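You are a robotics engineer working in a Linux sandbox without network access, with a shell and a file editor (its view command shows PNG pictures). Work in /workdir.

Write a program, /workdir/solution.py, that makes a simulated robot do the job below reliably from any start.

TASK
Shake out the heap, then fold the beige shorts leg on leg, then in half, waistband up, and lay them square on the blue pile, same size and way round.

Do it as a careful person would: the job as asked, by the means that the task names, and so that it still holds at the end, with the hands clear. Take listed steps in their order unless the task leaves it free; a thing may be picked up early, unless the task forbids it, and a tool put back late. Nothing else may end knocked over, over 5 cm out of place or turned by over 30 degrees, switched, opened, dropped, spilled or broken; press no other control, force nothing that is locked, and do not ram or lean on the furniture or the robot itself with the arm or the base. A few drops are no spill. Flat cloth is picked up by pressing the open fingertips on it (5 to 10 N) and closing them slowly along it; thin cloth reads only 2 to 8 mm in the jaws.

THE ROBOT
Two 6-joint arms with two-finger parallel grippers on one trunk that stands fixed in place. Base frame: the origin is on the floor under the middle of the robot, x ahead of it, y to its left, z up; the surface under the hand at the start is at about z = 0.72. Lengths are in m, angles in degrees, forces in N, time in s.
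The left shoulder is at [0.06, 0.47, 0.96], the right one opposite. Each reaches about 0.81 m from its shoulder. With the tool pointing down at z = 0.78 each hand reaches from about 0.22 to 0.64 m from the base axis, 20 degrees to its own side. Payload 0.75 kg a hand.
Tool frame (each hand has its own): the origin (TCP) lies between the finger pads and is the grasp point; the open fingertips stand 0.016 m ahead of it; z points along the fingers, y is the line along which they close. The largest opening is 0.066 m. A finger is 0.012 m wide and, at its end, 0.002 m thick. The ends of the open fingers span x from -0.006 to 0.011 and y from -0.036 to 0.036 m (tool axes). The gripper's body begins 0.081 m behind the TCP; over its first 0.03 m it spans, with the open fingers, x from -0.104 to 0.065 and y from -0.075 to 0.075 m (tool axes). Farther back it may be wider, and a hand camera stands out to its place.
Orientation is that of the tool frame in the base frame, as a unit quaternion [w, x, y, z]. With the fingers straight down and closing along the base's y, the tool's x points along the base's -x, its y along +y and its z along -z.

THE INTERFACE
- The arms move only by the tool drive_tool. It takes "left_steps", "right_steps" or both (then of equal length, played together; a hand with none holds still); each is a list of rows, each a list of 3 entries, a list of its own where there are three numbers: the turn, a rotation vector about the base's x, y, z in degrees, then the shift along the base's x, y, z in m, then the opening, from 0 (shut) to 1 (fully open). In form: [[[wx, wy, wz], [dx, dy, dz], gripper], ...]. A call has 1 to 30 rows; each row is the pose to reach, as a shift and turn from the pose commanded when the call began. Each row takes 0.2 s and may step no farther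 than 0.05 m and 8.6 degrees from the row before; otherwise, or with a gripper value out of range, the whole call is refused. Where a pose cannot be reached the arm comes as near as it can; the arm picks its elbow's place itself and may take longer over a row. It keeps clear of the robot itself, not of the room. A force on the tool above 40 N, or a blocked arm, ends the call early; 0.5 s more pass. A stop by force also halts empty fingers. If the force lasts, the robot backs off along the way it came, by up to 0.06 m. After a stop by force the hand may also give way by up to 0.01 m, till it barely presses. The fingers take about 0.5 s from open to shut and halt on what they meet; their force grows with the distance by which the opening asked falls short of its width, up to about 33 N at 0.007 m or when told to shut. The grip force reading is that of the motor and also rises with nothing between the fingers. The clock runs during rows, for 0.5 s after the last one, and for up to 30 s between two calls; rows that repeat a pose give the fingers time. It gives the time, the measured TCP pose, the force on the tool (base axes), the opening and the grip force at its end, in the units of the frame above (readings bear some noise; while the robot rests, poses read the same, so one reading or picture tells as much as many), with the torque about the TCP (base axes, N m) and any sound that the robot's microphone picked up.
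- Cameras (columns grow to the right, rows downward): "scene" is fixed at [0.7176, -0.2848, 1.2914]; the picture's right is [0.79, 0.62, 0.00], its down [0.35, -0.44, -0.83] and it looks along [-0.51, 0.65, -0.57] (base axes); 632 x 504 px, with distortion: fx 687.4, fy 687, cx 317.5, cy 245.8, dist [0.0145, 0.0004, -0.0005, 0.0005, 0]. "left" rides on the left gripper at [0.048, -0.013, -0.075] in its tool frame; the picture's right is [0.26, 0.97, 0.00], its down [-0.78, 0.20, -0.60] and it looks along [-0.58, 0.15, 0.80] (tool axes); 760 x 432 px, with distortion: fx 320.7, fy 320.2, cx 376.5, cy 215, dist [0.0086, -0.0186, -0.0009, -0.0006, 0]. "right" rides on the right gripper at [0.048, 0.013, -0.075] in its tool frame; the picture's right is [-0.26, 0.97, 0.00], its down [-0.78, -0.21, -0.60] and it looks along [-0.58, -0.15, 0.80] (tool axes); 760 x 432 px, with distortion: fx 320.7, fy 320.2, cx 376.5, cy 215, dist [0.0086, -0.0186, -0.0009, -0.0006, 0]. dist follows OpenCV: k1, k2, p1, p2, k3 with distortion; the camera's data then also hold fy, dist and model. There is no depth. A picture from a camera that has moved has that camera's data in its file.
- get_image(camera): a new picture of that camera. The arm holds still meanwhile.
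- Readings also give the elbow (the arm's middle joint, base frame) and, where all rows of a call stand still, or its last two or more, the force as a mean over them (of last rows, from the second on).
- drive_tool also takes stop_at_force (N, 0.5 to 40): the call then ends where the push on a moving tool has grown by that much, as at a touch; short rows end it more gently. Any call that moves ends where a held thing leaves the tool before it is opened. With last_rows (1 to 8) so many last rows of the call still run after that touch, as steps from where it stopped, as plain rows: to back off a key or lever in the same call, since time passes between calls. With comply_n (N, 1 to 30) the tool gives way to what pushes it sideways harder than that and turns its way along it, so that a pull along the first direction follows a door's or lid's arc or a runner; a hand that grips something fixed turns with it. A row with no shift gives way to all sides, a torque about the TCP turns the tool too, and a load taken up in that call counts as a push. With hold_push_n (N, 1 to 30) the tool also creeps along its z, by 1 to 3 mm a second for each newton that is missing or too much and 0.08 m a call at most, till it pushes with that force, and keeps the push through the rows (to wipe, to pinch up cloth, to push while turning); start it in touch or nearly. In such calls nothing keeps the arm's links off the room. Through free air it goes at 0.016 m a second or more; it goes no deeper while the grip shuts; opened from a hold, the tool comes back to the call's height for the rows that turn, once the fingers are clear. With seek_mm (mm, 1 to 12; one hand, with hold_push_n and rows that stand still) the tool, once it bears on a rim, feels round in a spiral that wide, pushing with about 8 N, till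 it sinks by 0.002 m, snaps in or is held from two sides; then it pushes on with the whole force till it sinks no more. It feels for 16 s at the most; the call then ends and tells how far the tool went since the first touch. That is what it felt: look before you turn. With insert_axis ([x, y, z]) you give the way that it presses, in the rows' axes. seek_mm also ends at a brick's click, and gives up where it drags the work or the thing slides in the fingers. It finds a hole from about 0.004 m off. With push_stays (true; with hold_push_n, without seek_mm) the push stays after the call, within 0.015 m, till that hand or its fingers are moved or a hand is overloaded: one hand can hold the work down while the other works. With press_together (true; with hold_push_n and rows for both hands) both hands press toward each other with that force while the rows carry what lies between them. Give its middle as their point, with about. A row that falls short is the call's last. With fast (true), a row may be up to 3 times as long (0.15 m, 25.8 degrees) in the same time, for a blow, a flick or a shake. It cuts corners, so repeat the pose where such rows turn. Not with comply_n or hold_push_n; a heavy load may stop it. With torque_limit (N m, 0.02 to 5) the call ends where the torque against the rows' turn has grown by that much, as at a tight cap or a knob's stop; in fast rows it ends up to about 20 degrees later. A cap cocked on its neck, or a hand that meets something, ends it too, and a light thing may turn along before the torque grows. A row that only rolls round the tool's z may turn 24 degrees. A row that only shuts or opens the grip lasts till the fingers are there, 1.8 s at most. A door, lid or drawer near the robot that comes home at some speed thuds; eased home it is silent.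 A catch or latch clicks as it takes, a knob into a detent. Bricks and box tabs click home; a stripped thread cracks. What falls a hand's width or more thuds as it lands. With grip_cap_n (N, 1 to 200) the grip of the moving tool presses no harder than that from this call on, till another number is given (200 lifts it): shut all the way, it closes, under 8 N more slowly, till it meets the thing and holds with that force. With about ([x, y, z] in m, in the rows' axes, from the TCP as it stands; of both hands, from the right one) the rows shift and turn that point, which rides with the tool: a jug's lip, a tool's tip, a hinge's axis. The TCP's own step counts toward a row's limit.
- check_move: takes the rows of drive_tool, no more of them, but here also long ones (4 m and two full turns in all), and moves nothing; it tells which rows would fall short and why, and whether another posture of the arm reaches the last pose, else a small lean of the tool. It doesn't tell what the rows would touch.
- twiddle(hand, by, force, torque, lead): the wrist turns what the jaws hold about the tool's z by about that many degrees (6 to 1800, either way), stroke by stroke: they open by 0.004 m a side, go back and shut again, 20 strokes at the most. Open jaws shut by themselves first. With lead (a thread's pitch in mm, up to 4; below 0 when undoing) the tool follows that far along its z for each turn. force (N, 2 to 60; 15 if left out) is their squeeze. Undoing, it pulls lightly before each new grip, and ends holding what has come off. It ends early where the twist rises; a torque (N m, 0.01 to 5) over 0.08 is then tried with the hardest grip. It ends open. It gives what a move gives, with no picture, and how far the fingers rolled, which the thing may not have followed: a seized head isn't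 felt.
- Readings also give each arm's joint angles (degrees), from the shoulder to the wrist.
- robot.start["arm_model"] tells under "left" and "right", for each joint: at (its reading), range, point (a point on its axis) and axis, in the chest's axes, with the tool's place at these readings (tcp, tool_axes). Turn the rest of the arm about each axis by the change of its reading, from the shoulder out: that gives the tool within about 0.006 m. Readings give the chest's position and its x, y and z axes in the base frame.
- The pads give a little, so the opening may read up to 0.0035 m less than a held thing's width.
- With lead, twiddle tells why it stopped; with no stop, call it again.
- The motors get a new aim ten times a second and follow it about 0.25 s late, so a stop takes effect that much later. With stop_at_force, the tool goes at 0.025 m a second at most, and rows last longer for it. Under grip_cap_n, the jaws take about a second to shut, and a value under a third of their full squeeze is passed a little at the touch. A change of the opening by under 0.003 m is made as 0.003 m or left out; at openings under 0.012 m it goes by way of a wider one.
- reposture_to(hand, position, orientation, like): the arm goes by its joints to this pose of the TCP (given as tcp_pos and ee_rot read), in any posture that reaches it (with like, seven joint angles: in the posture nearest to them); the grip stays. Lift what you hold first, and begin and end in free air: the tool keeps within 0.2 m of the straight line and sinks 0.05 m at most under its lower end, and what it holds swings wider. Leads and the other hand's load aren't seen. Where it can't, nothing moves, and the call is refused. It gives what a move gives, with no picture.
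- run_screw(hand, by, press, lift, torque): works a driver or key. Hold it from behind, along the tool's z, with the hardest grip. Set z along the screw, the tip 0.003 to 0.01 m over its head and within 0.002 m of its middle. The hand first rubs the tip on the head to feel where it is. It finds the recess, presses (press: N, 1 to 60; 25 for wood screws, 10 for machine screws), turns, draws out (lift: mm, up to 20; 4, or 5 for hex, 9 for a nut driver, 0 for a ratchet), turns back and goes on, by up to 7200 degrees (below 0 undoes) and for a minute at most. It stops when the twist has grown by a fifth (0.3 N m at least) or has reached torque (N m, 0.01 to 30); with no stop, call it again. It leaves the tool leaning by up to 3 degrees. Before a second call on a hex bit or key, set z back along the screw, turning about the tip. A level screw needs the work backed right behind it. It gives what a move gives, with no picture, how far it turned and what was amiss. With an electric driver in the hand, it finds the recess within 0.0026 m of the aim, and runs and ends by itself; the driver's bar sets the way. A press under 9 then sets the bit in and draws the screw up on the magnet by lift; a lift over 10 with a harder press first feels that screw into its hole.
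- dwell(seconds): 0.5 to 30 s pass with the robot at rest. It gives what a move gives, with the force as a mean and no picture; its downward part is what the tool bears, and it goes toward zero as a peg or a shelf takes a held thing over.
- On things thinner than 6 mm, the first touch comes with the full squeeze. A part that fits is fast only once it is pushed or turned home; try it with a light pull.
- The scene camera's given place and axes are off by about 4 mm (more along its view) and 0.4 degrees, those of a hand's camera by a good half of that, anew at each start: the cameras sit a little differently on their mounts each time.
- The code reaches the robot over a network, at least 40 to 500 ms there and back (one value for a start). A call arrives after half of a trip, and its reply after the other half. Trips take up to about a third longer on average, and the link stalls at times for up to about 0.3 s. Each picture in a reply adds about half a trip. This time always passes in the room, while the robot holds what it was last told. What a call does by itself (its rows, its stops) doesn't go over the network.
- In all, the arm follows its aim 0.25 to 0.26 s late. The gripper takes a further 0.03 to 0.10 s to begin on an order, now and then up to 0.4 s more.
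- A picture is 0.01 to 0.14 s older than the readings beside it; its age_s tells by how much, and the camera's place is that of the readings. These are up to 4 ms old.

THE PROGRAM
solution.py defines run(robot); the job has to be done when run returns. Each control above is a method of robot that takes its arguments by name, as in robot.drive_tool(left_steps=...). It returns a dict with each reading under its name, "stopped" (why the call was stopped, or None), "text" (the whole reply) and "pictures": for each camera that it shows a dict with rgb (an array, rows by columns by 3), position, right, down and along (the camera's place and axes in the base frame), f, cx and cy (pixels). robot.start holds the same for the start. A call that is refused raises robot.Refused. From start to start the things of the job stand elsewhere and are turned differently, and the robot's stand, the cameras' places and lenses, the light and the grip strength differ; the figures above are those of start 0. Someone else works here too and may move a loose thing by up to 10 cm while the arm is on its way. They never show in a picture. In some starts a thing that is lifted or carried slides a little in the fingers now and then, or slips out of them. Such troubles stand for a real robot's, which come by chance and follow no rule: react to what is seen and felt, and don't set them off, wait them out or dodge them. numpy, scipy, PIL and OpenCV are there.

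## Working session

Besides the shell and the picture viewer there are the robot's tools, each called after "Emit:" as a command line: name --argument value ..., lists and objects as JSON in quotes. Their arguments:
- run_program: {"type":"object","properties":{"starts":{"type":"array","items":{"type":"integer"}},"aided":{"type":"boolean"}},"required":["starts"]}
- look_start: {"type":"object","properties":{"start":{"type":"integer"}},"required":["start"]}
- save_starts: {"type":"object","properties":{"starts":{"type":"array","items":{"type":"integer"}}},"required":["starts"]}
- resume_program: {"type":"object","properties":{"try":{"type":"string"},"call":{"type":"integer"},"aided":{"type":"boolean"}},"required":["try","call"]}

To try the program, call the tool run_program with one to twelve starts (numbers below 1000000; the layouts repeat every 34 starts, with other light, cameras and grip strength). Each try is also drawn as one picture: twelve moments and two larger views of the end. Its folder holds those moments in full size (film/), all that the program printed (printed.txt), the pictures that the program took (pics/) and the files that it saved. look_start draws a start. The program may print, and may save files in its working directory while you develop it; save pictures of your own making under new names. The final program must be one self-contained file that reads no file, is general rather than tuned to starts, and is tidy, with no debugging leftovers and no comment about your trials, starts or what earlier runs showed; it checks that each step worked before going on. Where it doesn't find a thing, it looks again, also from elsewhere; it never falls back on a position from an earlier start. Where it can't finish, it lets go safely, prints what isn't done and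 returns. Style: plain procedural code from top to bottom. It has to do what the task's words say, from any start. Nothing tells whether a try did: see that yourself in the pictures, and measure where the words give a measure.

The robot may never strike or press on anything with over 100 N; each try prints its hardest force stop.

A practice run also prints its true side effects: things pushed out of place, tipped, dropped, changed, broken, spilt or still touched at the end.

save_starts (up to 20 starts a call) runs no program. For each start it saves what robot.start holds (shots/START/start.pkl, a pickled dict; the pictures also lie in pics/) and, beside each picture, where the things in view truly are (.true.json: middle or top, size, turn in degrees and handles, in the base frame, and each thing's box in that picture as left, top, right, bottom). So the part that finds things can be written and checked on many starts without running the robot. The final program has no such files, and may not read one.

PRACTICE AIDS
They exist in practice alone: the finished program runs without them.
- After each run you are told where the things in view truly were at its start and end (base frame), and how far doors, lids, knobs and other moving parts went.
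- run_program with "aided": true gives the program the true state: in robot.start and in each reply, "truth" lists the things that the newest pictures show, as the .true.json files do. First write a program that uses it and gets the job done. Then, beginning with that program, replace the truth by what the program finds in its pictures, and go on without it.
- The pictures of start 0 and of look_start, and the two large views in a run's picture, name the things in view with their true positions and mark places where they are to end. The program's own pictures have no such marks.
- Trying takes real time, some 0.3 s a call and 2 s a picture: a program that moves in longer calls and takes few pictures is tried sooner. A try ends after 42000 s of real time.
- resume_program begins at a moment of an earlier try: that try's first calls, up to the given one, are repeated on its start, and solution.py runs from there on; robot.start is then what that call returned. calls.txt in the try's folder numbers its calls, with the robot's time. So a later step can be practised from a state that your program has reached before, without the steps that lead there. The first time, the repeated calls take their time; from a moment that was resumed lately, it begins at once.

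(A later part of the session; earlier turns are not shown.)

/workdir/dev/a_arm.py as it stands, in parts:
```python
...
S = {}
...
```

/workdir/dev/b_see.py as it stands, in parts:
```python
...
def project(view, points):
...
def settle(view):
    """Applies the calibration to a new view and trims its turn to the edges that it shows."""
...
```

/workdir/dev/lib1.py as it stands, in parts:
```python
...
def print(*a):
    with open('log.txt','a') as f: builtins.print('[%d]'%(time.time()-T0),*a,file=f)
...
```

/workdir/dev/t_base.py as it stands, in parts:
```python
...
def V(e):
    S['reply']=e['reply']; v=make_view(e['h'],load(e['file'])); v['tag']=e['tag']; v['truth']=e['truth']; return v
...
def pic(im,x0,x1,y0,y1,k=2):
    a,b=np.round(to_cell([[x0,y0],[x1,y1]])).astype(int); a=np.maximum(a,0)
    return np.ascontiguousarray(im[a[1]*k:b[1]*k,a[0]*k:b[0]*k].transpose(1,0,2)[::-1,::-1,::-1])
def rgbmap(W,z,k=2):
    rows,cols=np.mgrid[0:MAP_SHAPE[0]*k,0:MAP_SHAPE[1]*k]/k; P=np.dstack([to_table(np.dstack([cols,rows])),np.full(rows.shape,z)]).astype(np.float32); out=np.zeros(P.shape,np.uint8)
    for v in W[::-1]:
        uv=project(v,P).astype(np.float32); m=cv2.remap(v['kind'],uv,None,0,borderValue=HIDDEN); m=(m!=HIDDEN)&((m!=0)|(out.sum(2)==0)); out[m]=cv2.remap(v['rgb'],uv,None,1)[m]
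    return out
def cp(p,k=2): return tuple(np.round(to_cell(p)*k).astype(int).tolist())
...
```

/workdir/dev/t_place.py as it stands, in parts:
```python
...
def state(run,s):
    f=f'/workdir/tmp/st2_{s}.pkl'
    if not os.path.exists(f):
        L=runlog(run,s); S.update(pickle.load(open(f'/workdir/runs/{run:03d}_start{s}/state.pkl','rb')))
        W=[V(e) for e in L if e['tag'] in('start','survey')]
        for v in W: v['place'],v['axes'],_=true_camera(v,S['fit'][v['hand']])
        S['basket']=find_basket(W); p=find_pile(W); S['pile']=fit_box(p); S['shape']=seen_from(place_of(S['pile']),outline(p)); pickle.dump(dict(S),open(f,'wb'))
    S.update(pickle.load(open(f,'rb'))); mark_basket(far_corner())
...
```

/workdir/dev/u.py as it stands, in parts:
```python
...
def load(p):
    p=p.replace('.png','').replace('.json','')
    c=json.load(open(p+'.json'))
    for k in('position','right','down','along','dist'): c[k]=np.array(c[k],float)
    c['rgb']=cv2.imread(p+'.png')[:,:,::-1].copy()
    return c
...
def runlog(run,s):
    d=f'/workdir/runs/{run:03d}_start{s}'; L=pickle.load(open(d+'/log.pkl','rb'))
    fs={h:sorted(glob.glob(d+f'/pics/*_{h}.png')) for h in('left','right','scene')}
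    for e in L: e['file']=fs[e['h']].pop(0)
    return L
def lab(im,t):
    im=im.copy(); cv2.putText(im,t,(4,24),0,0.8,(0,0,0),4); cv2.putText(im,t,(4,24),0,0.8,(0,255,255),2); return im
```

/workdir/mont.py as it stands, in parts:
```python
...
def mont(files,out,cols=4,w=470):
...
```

View /workdir/tmp/a.png

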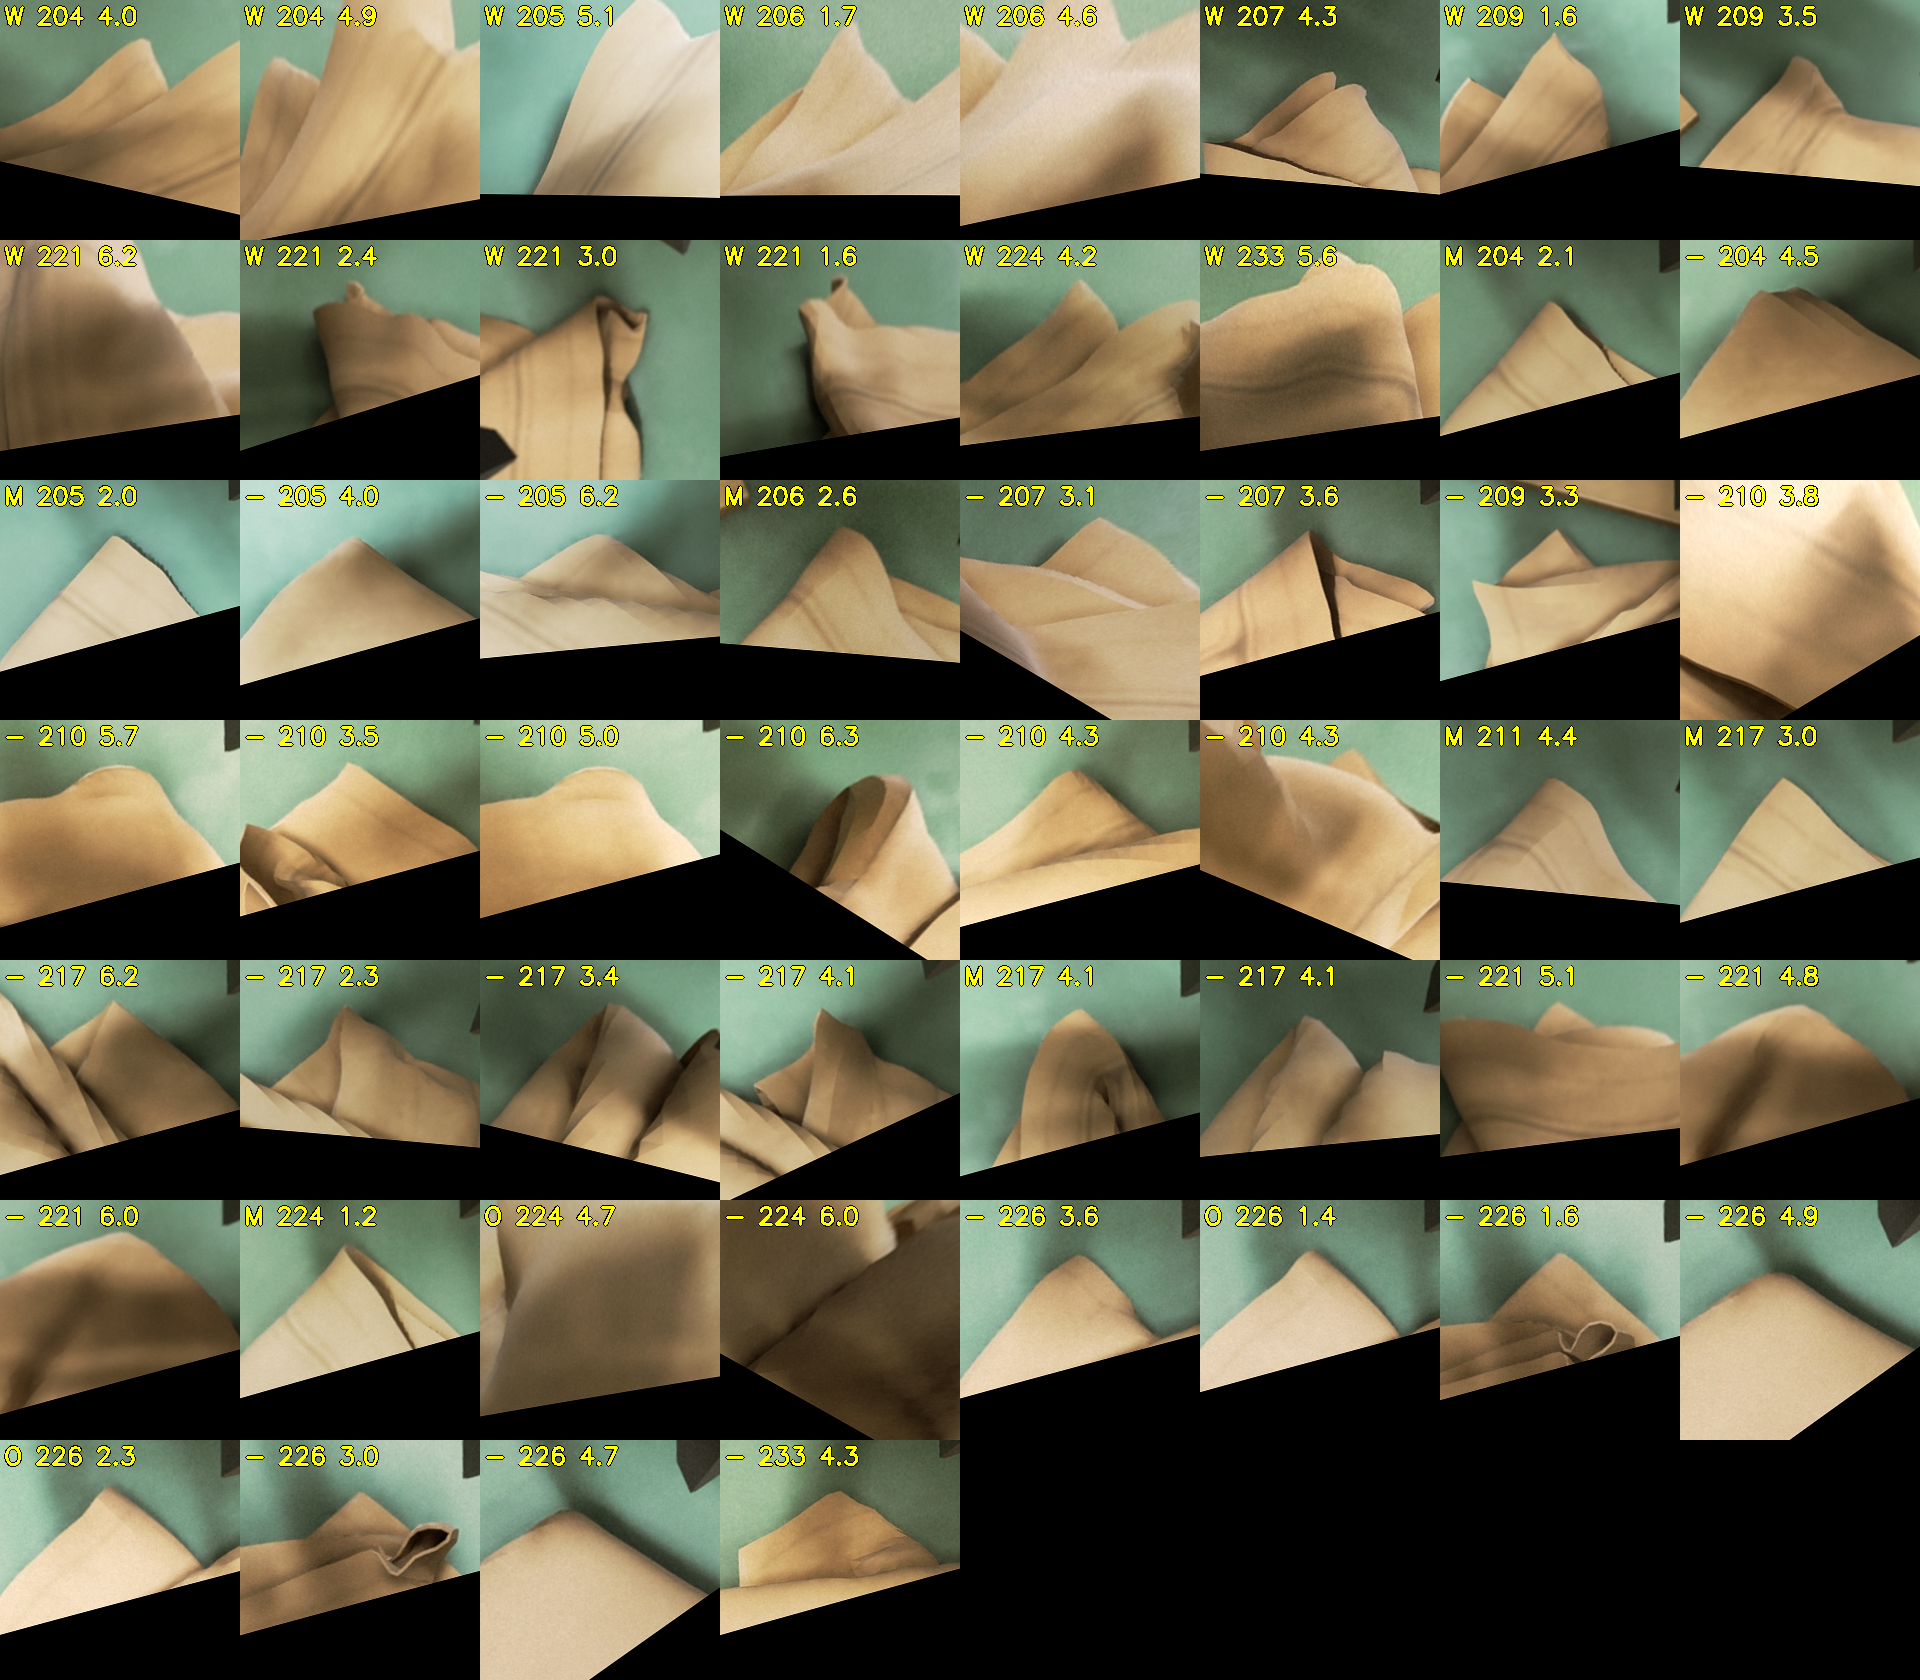

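```bash
cd /workdir/dev; cat > t_sec.py <<'E'
from t_base import *
import re
def held(t,p):
    C=np.array(t['own_corners']+[t['neck']]); d=np.linalg.norm(C-p,axis=1)
    return ''.join(n for n,x in zip('OOWWM',d) if x<.06) or '-'
for d in sorted(glob.glob('/workdir/runs/%s_start*'%sys.argv[1])):
    L=pickle.load(open(d+'/log.pkl','rb')); o=[]; prev=None
    for e in L:
        g=e['tag']; r=e['reply']; t=e['truth'].get('beige shorts')
        if g=='fan3':
            h=held(t,np.array(r['left_tcp_pos']))
            if prev not in('fan26','x','fan3','fan16'): o.append('|| %s%.0f'%(h,r['left_width']*1e4))
            o.append('a')
        if g=='fan16': o[-1]+='b'
        if g=='fan26': o[-1]+='c'
        if g=='spread' and prev=='hover' and o and o[-1][0]=='a': o.append('>%s'%held(t,np.array(r['right_tcp_pos'])))
        if g not in('probe',): prev=g if not(g=='hover' and prev and prev[:3]=='fan' and 0) else prev
    print(d[-12:],' '.join(o))
E
python3 t_sec.py '02[4-8]'
```

```text
/024_start49 
/024_start59 
/024_start62 
/024_start65 
/024_start70 
/024_start73 
/024_start74 
/024_start75 
/024_start81 
/024_start85 
/024_start89 
/024_start97 
025_start104 || W30 ab >W
025_start107 || W29 abc abc abc
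025_start108 || W31 a >W
025_start115 || W27 abc >W
025_start119 || W27 a >W
025_start123 || W45 a >W
025_start131 || W33 a >W
/025_start34 || W30 a >W
/025_start35 || W27 a >W
/025_start37 || W22 abc abc abc
/025_start38 || W30 a >W
/025_start50 || W28 a >W
026_start109 || -41 abc a >W || W26 ab
026_start138 || W31 a >W || -44 abc abc a
026_start141 || W31 a >W || M34 a >-
026_start142 || W27 a >W || M48 abc a
026_start153 || W29 a >W
026_start165 || W30 a >W
/026_start46 || W30 abc >W
/026_start55 || W31 a >W || WW34 abc abc a
/026_start71 || W31 a >W || W41 a >W
/026_start72 || W30 a >W || W30 abc abc abc
/026_start88 || W31 a >W
/026_start90 || W30 a >W
027_start179 
027_start181 || W29 a >W
027_start185 || W27 a >W
027_start188 || W26 a >W
027_start189 || W32 a >W
027_start193 || W28 a >W
027_start194 || W31 a >W || -29 abc
027_start195 || W27 a >W
027_start198 || W30 a >W
027_start200 || W32 a >W
027_start202 || W27 a >W
027_start203 || W31 a >W
028_start204 || W28 a >W || M22 abc abc || -28 a >W
028_start205 || W28 a >W || M31 abc abc || -31 abc a >- || -37 ab >-
028_start206 || W29 a >W || W31 a >W
028_start207 || W31 ab >W || -22 a >W
028_start209 || W31 a >W || W40 a >- || -23 a || W34 a >W
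028_start210 || W26 abc abc || -25 abc abc || -37 abc abc || O27 abc abc || M29 a >-
028_start211 || W36 a >W || M21 abc abc >-
028_start217 || W24 a >W || M26 abc abc || -37 abc abc || -37 abc a
028_start221 || W28 ab >W || W37 a >W
028_start224 || W40 a >W || M20 abc abc || -20 abc >-
028_start226 || W30 a >W || W54 ab >- || -36 a >W
028_start233 || W36 ab >W || -25 abc >- || -40 ab >O
```

```bash
cd /workdir/dev; cat > t_heap.py <<'E'
from t_base import *
ims=[]
for d in sorted(glob.glob('/workdir/runs/%s_start*'%sys.argv[1])):
    s=int(d.split('start')[1]); L=runlog(int(d.split('/')[-1][:3]),s); st=pickle.load(open(d+'/state.pkl','rb')); S.update(st); last=-99; prev='';n=0
    for j,e in enumerate(L):
        if e['tag']=='heap' and 'corners' in e:
            fresh=prev not in('heap','hover','probe') ; n+=1
            if n>1 and e['t']-last>45:
                W=[settle(V(x)) for x in L[j-1:j+1]]; im=rgbmap(W,.728); t=e['truth']['beige shorts']
                for p,col in zip(t['own_corners']+[t['neck']],[(0,0,255),(0,0,255),(255,0,0),(255,0,0),(255,0,255)]): cv2.circle(im,cp(p),7,col,2)
                for i,c in enumerate(e['corners'][:4]): cv2.drawMarker(im,cp(c['point']),(0,0,0),0,[26,16,10,6][i],2)
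                ims.append(lab(pic(im,.18,.9,-.25,.33),'%d %.0f'%(s,e['t'])))
            last=e['t']
        prev=e['tag']
print(len(ims)); mont(ims,'/workdir/tmp/a.png',8,245)
E
python3 t_heap.py 028
```

```text
12
```

View /workdir/tmp/a.png

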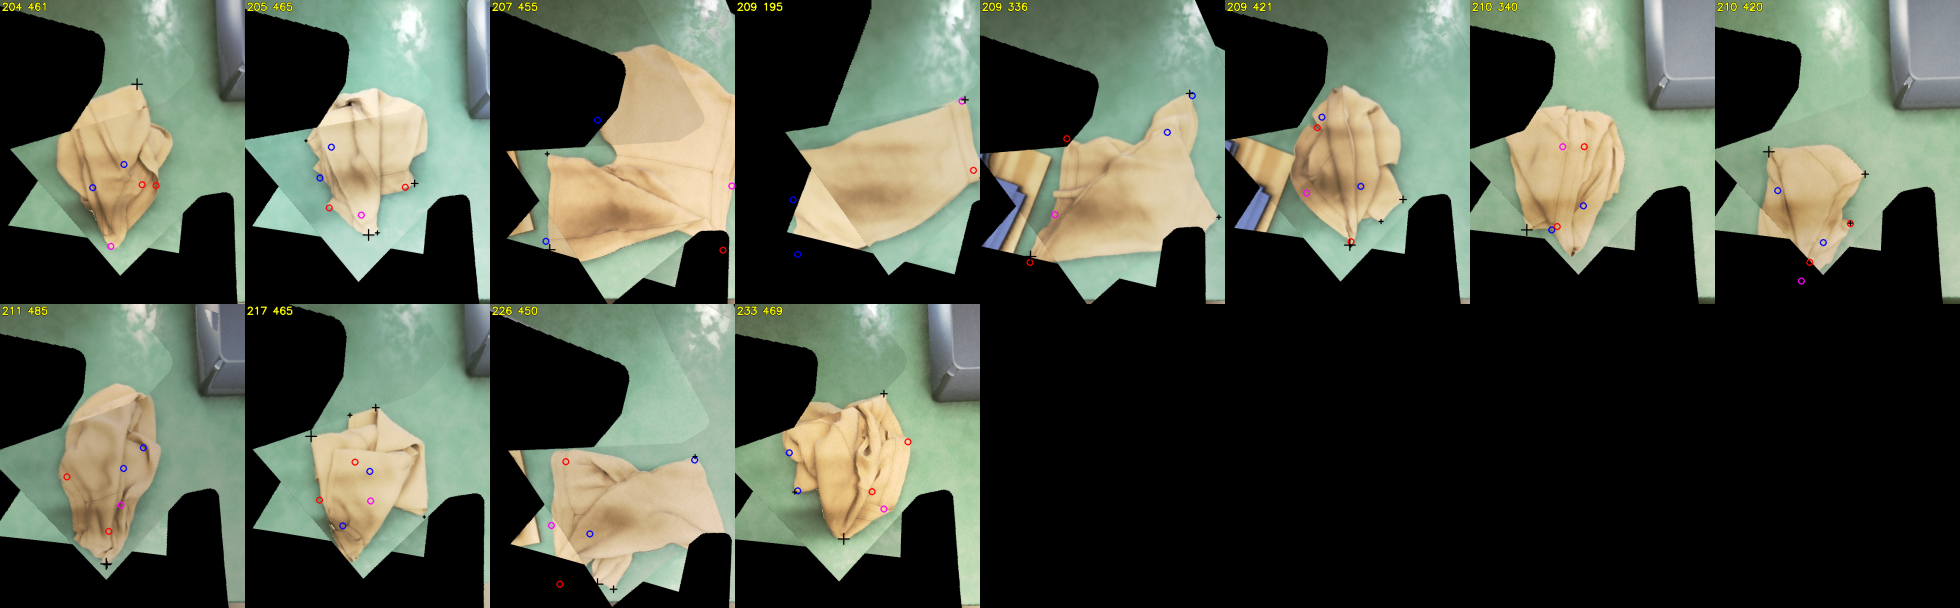

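```bash
cd /workdir/dev; cat > t_fp.py <<'E'
from t_base import *
import re
def held(t,p):
    C=np.array(t['own_corners']+[t['neck']]); d=np.linalg.norm(C-p,axis=1)
    return ''.join(n for n,x in zip('OOWWM',d) if x<.06) or '-'
rows=[]
for d in sorted(glob.glob('/workdir/runs/%s_start*'%sys.argv[1])):
    L=pickle.load(open(d+'/log.pkl','rb')); txt=open(d+'/log.txt').read(); fan=None
    FL=[(float(a),float(b),float(c),float(e)) for a,b,c,e in re.findall(r'\|([\d.]+)\] flat \[.*?\] \[.*?\] (\S+) (\S+)\n(?:.*TRUTH.*\n)?.*centre \[.*?\] (\S+)',txt)]
    for e in L:
        if e['tag'][:3]=='fan': fan=e
        if e['tag']=='spread' and fan:
            t=e['truth']['beige shorts']; r=e['reply']; hs=held(t,np.array(r['left_tcp_pos']))+'/'+held(t,np.array(r['right_tcp_pos']))
            cs=[(float(x[3]),int(x[2]),float(x[4]),eval(x[1])) for x in re.findall(r'\|([\d.]+)\]    corner . (\[.*?\]) (\d+) round (\S+) (?:runs \[.*?\] )?span (\S+)',txt) if abs(float(x[0])-fan['t'])<.06]
            cs=sorted(c for c in cs if .26<c[2]<.38 and c[3][1]<.2)[:1]
            rows.append((hs!='W/W',hs,d[-3:],fan['tag'],cs,round(r['left_width']*1e4),round(r['right_width']*1e4),[f[1:] for f in FL if f[0]>e['t']][:2])); fan=None
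for r in sorted(rows,key=lambda r:(r[0],r[4])): print(*r[1:])
E
python3 t_fp.py '02[5-8]' | sed 's/, /,/g'
```

```text
Traceback (most recent call last):
  File "/workdir/dev/t_fp.py", line 9, in <module>
    FL=[(float(a),float(b),float(c),float(e)) for a,b,c,e in re.findall(r'\|([\d.]+)\] flat \[.*?\] \[.*?\] (\S+) (\S+)\n(?:.*TRUTH.*\n)?.*centre \[.*?\] (\S+)',txt)]
                                    ~~~~~^^^
ValueError: could not convert string to float: '[0.78,'
```

```bash
cd /workdir/dev; sed -i 's/centre \\\[\.\*?\\\] (\\S+)/centre \\[.*\\] (\\S+)/' t_fp.py; python3 t_fp.py '02[6-8]' 2>&1| sed 's/, /,/g'
```

```text
W/W 203 fan3 [(2.0,92,0.319,[0.322,0.058])] 31 17 [(0.383,0.928,0.466),(0.371,0.934,0.478)]
W/W 209 fan3 [(2.1,86,0.274,[0.384,-0.065])] 34 20 [(0.367,0.968,0.482),(0.38,0.971,0.468)]
W/W 138 fan3 [(2.1,93,0.301,[0.354,-0.072])] 31 29 [(0.365,0.951,0.468),(0.38,0.959,0.47)]
W/W 181 fan3 [(2.2,91,0.322,[0.32,0.065])] 31 34 [(0.364,0.952,0.458),(0.383,0.964,0.462)]
W/W t90 fan3 [(2.2,96,0.293,[0.365,-0.054])] 30 18 [(0.373,0.956,0.478),(0.388,0.982,0.476)]
W/W 204 fan3 [(2.5,95,0.31,[0.332,0.059])] 31 17 [(0.369,0.924,0.466),(0.375,0.959,0.462)]
W/W 194 fan3 [(2.6,96,0.324,[0.359,0.052])] 31 22 [(0.364,0.922,0.46),(0.378,0.911,0.464)]
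W/W t55 fan3 [(2.7,93,0.307,[0.334,0.083])] 31 21 [(0.37,0.957,0.458),(0.377,0.963,0.462)]
W/W 205 fan3 [(2.7,97,0.321,[0.324,0.025])] 25 25 [(0.37,0.958,0.466),(0.377,0.919,0.478)]
W/W 217 fan3 [(2.7,98,0.297,[0.393,0.022])] 20 19 [(0.372,0.961,0.466),(0.376,0.966,0.478)]
W/W 224 fan3 [(2.8,96,0.27,[0.386,0.032])] 36 30 [(0.349,0.901,0.444),(0.375,0.942,0.47)]
W/W 211 fan3 [(2.9,96,0.308,[0.338,0.032])] 33 33 [(0.359,0.887,0.464),(0.377,0.893,0.472)]
W/W 185 fan3 [(2.9,101,0.278,[0.371,0.03])] 27 21 [(0.366,0.954,0.456),(0.382,0.974,0.476)]
W/W 200 fan3 [(3.0,95,0.312,[0.33,0.053])] 32 32 [(0.372,0.921,0.46),(0.381,0.919,0.464)]
W/W 165 fan3 [(3.1,96,0.309,[0.333,0.072])] 32 20 [(0.365,0.924,0.454),(0.386,0.931,0.466)]
W/W 198 fan3 [(3.3,93,0.322,[0.321,0.048])] 33 23 [(0.358,0.91,0.454),(0.376,0.917,0.464)]
W/W 193 fan3 [(3.4,101,0.29,[0.355,0.039])] 29 29 [(0.358,0.863,0.454),(0.375,0.947,0.468)]
W/W 226 fan3 [(3.5,97,0.319,[0.325,-0.028])] 30 30 [(0.364,0.956,0.47),(0.377,0.965,0.472)]
W/W 195 fan3 [(3.6,106,0.33,[0.316,0.008])] 27 20 [(0.376,0.973,0.464),(0.379,0.977,0.46)]
W/W 209 fan3 [(3.8,101,0.296,[0.363,-0.076])] 31 23 [(0.375,0.965,0.452),(0.372,0.959,0.46)]
W/W t88 fan3 [(3.8,104,0.275,[0.374,0.032])] 31 27 [(0.364,0.942,0.454),(0.379,0.966,0.464)]
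W/W 206 fan3 [(3.9,114,0.299,[0.351,-0.053])] 31 36 [(0.377,0.906,0.468),(0.383,0.974,0.466)]
W/W 188 fan3 [(4.0,95,0.31,[0.333,0.027])] 26 21 [(0.37,0.95,0.464),(0.374,0.972,0.466)]
W/W 233 fan16 [(4.0,101,0.279,[0.403,0.044])] 36 36 [(0.35,0.847,0.452),(0.369,0.894,0.46)]
W/W 153 fan3 [(4.0,101,0.305,[0.341,-0.031])] 26 23 [(0.374,0.958,0.468),(0.377,0.973,0.468)]
W/W 221 fan3 [(4.7,115,0.272,[0.389,-0.051])] 30 48 [(0.356,0.961,0.468),(0.382,0.961,0.472)]
W/W 221 fan16 [(4.8,95,0.293,[0.387,-0.024])] 28 25 [(0.363,0.951,0.466),(0.381,0.966,0.47)]
W/W 202 fan3 [(4.9,106,0.262,[0.39,0.035])] 24 27 [(0.367,0.935,0.458),(0.379,0.96,0.454)]
W/W t71 fan3 [(5.4,103,0.312,[0.328,0.032])] 31 20 [(0.371,0.904,0.456),(0.379,0.966,0.458)]
W/W 189 fan3 [(5.4,109,0.303,[0.338,0.089])] 30 19 [(0.371,0.953,0.464),(0.38,0.97,0.472)]
W/W 206 fan3 [(5.7,114,0.294,[0.362,-0.063])] 29 23 [(0.369,0.952,0.46),(0.378,0.964,0.464)]
W/W t46 fan26 [(5.8,117,0.281,[0.455,0.017])] 30 19 [(0.372,0.962,0.468),(0.377,0.967,0.466)]
W/W 142 fan3 [(6.4,113,0.272,[0.381,0.023])] 29 20 [(0.335,0.881,0.468),(0.371,0.93,0.462)]
W/W t72 fan3 [(6.8,123,0.3,[0.343,0.093])] 30 23 [(0.377,0.961,0.472),(0.379,0.977,0.482)]
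W/W 141 fan3 [(7.0,126,0.269,[0.401,-0.089])] 32 31 [(0.354,0.907,0.454),(0.37,0.948,0.464)]
W/W t71 fan3 [(7.1,129,0.261,[0.398,-0.026])] 44 34 []
W/W 207 fan16 [(7.3,127,0.293,[0.378,0.007])] 31 25 [(0.379,0.968,0.464),(0.383,0.97,0.47)]
-/W 207 fan3 [(2.1,98,0.353,[0.287,0.067])] 22 37 [(0.437,0.799,0.456),(0.44,0.791,0.458)]
M/- 141 fan3 [(2.5,91,0.325,[0.322,0.084])] 29 54 [(0.414,0.718,0.478)]
-/W 204 fan3 [(2.5,95,0.329,[0.313,0.121])] 25 42 []
-/W 109 fan3 [(2.9,106,0.281,[0.389,-0.034])] 41 29 [(0.338,0.835,0.492),(0.392,0.894,0.508)]
W/- 226 fan16 [(3.1,113,0.302,[0.425,-0.057])] 48 24 [(0.367,0.53,0.478),(0.359,0.52,0.478)]
-/O 233 fan16 [(3.2,95,0.304,[0.309,0.172])] 40 32 []
-/W 226 fan3 [(3.3,106,0.284,[0.359,0.006])] 36 24 []
-/- 224 fan26 [(3.6,99,0.297,[0.404,0.061])] 20 33 [(0.381,0.755,0.546),(0.408,0.792,0.546)]
M/- 210 fan3 [(4.7,75,0.313,[0.327,0.051])] 31 30 []
W/- 209 fan3 [(5.0,116,0.288,[0.353,-0.019])] 40 25 [(0.394,0.611,0.478),(0.417,0.637,0.478)]
-/- 233 fan26 [(5.8,112,0.269,[0.444,0.087])] 25 36 [(0.343,0.645,0.478),(0.357,0.672,0.478)]
-/- 205 fan16 [(5.9,104,0.265,[0.398,0.064])] 40 19 []
-/- 205 fan3 [(6.2,131,0.357,[0.281,0.128])] 28 19 [(0.472,0.819,0.44),(0.467,0.809,0.442)]
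M/- 211 fan26 [(7.1,131,0.287,[0.425,0.066])] 21 48 [(0.41,0.729,0.524),(0.419,0.7,0.524)]
```

```bash
cd /workdir/dev; cat > t_fan2.py <<'E'
from t_base import *
ims=[]
for it in sys.argv[2].split(','):
    s,t0=map(int,it.split(':')); d=f'/workdir/runs/{int(sys.argv[1]):03d}_start{s}'; L=runlog(int(sys.argv[1]),s); S.update(pickle.load(open(d+'/state.pkl','rb')))
    e=[e for e in L if e['tag'][:3]=='fan' and e['t']>=t0][0]; v=settle(V(e)); t=e['truth']['beige shorts']; im=np.ascontiguousarray(v['rgb'][:,:,::-1]).copy()
    for p,col in zip(t['own_corners']+[t['neck']],[(255,0,0),(255,0,0),(0,0,255),(0,0,255),(255,0,255)]):
        q=tuple(np.int32(project(v,np.array(p)))); cv2.circle(im,q,5,col,1); cv2.putText(im,'%d'%(p[2]*1000-720),q,0,.45,col,1)
    ims.append(lab(np.ascontiguousarray(im[:,130:690]),'%d %.0f %s'%(s,e['t'],e['tag'])))
mont(ims,'/workdir/tmp/a.png',4,490)
E
grep -h -E "TRUTH fan3" ../runs/028_start209/log.txt ../runs/028_start226/log.txt | cut -c1-30; python3 t_fan2.py 28 210:70,210:75,210:97,210:101,209:250,226:320,207:90,207:96,205:50,233:85,221:55,224:90
```

```text
[447|81.3]   TRUTH fan3 [[0.51
[1449|256.9]   TRUTH fan3 [[0.
[2113|387.4]   TRUTH fan3 [[0.
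[2485|445.4]   TRUTH fan3 [[0.
[268|61.8]   TRUTH fan3 [[0.39
[2344|370.8]   TRUTH fan3 [[0.
[2990|475.3]   TRUTH fan3 [[0.
```

View /workdir/tmp/a.png

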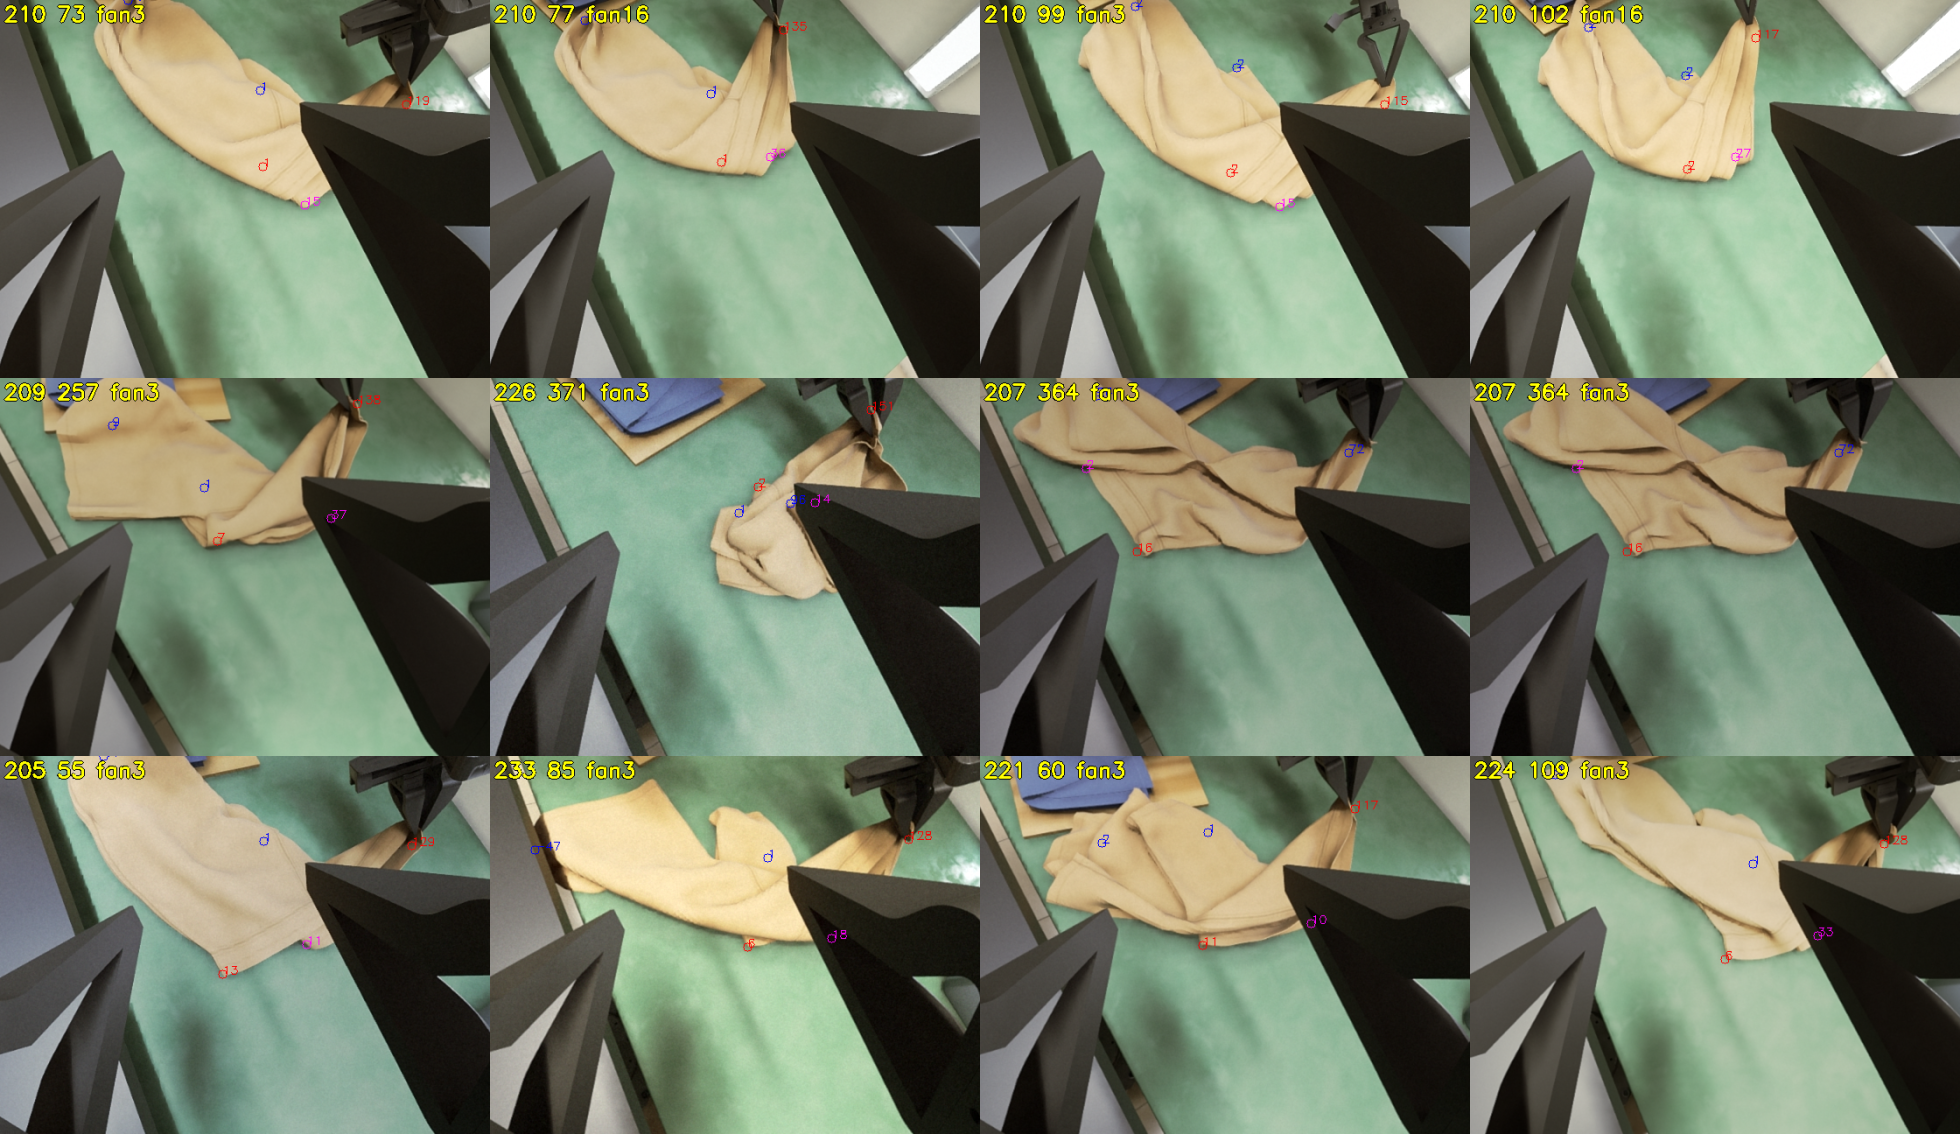

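```bash
cd /workdir/dev; ls; wc -l a_arm.py b_see.py c_find.py d_job.py devlib.py e24.py; cat edit.py; cat build.sh
```

```text
a_arm.py
a_arm_018.py
a_arm_019.py
a_arm_020.py
a_arm_021.py
a_arm_022.py
a_arm_023.py
a_arm_025.py
a_arm_026.py
a_arm_027.py
a_arm_old.py
b_see.py
b_see_025.py
b_see_026.py
b_see_027.py
brief.py
build.sh
c_find.py
c_find_019.py
c_find_020.py
c_find_021.py
c_find_022.py
c_find_023.py
c_find_025.py
c_find_026.py
c_find_027.py
cal.py
chain.py
d_job.py
d_job_012.py
d_job_014.py
d_job_017.py
d_job_018.py
d_job_019.py
d_job_020.py
d_job_021.py
d_job_022.py
d_job_023.py
d_job_024.py
d_job_025.py
d_job_026.py
d_job_027.py
devlib.py
e1.py
e10.py
e11.py
e12.py
e13.py
e14.py
e15.py
e16.py
e17.py
e18.py
e19.py
e2.py
e20.py
e21.py
e22.py
e23.py
e24.py
e3.py
e4.py
e5.py
e6.py
e7.py
e8.py
e9.py
ed27.py
ed28.py
edit.py
fitk.py
ids.py
lay.py
lg.sh
lib0.py
lib1.py
lib2.py
mock.py
mock_v.py
show.py
t_arm.py
t_b.py
t_b2.py
t_b3.py
t_base.py
t_bask.py
t_bl.py
t_blue.py
t_cal.py
t_col.py
t_col2.py
t_col3.py
t_col4.py
t_corner.py
t_cw.py
t_dbl.py
t_dbl2.py
t_dbl3.py
t_fan.py
t_fan2.py
t_fb.py
t_fit.py
t_fl.py
t_fp.py
t_gap.py
t_gap2.py
t_half.py
t_heap.py
t_heapc.py
t_hem.py
t_hov.py
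t_hov2.py
t_legs.py
t_len.py
t_mis.py
t_moved.py
t_n.py
t_pair.py
t_place.py
t_prior.py
t_probe.py
t_rel.py
t_sc.py
t_seam.py
t_seam2.py
t_seam3.py
t_sec.py
t_shape.py
t_size.py
t_skid.py
t_slip.py
t_sym.py
t_thick.py
t_top.py
t_tow.py
t_w.py
t_watch.py
t_wb.py
t_wb2.py
t_wdata.py
t_wfit.py
t_x.py
t_y.py
t_y2.py
t_yaw.py
t_z.py
u.py
widths.py
  251 a_arm.py
  276 b_see.py
  192 c_find.py
  786 d_job.py
   39 devlib.py
   44 e24.py
 1588 total
import re
def swap(s,name,new):
    m=re.search(r'^def %s\(.*?(?=^def |^# ----|\Z)'%name,s,re.S|re.M); assert m,name
    return s[:m.start()]+(new.strip('\n')+'\n\n\n' if new else '')+s[m.end():]
def rep(s,a,b):
    assert s.count(a)==1,(s.count(a),a)
    return s.replace(a,b)
#!/bin/bash
cd /workdir; cat dev/a_arm.py dev/b_see.py dev/c_find.py dev/d_job.py dev/devlib.py dev/$1.py > solution.py; python3 -m py_compile solution.py
```

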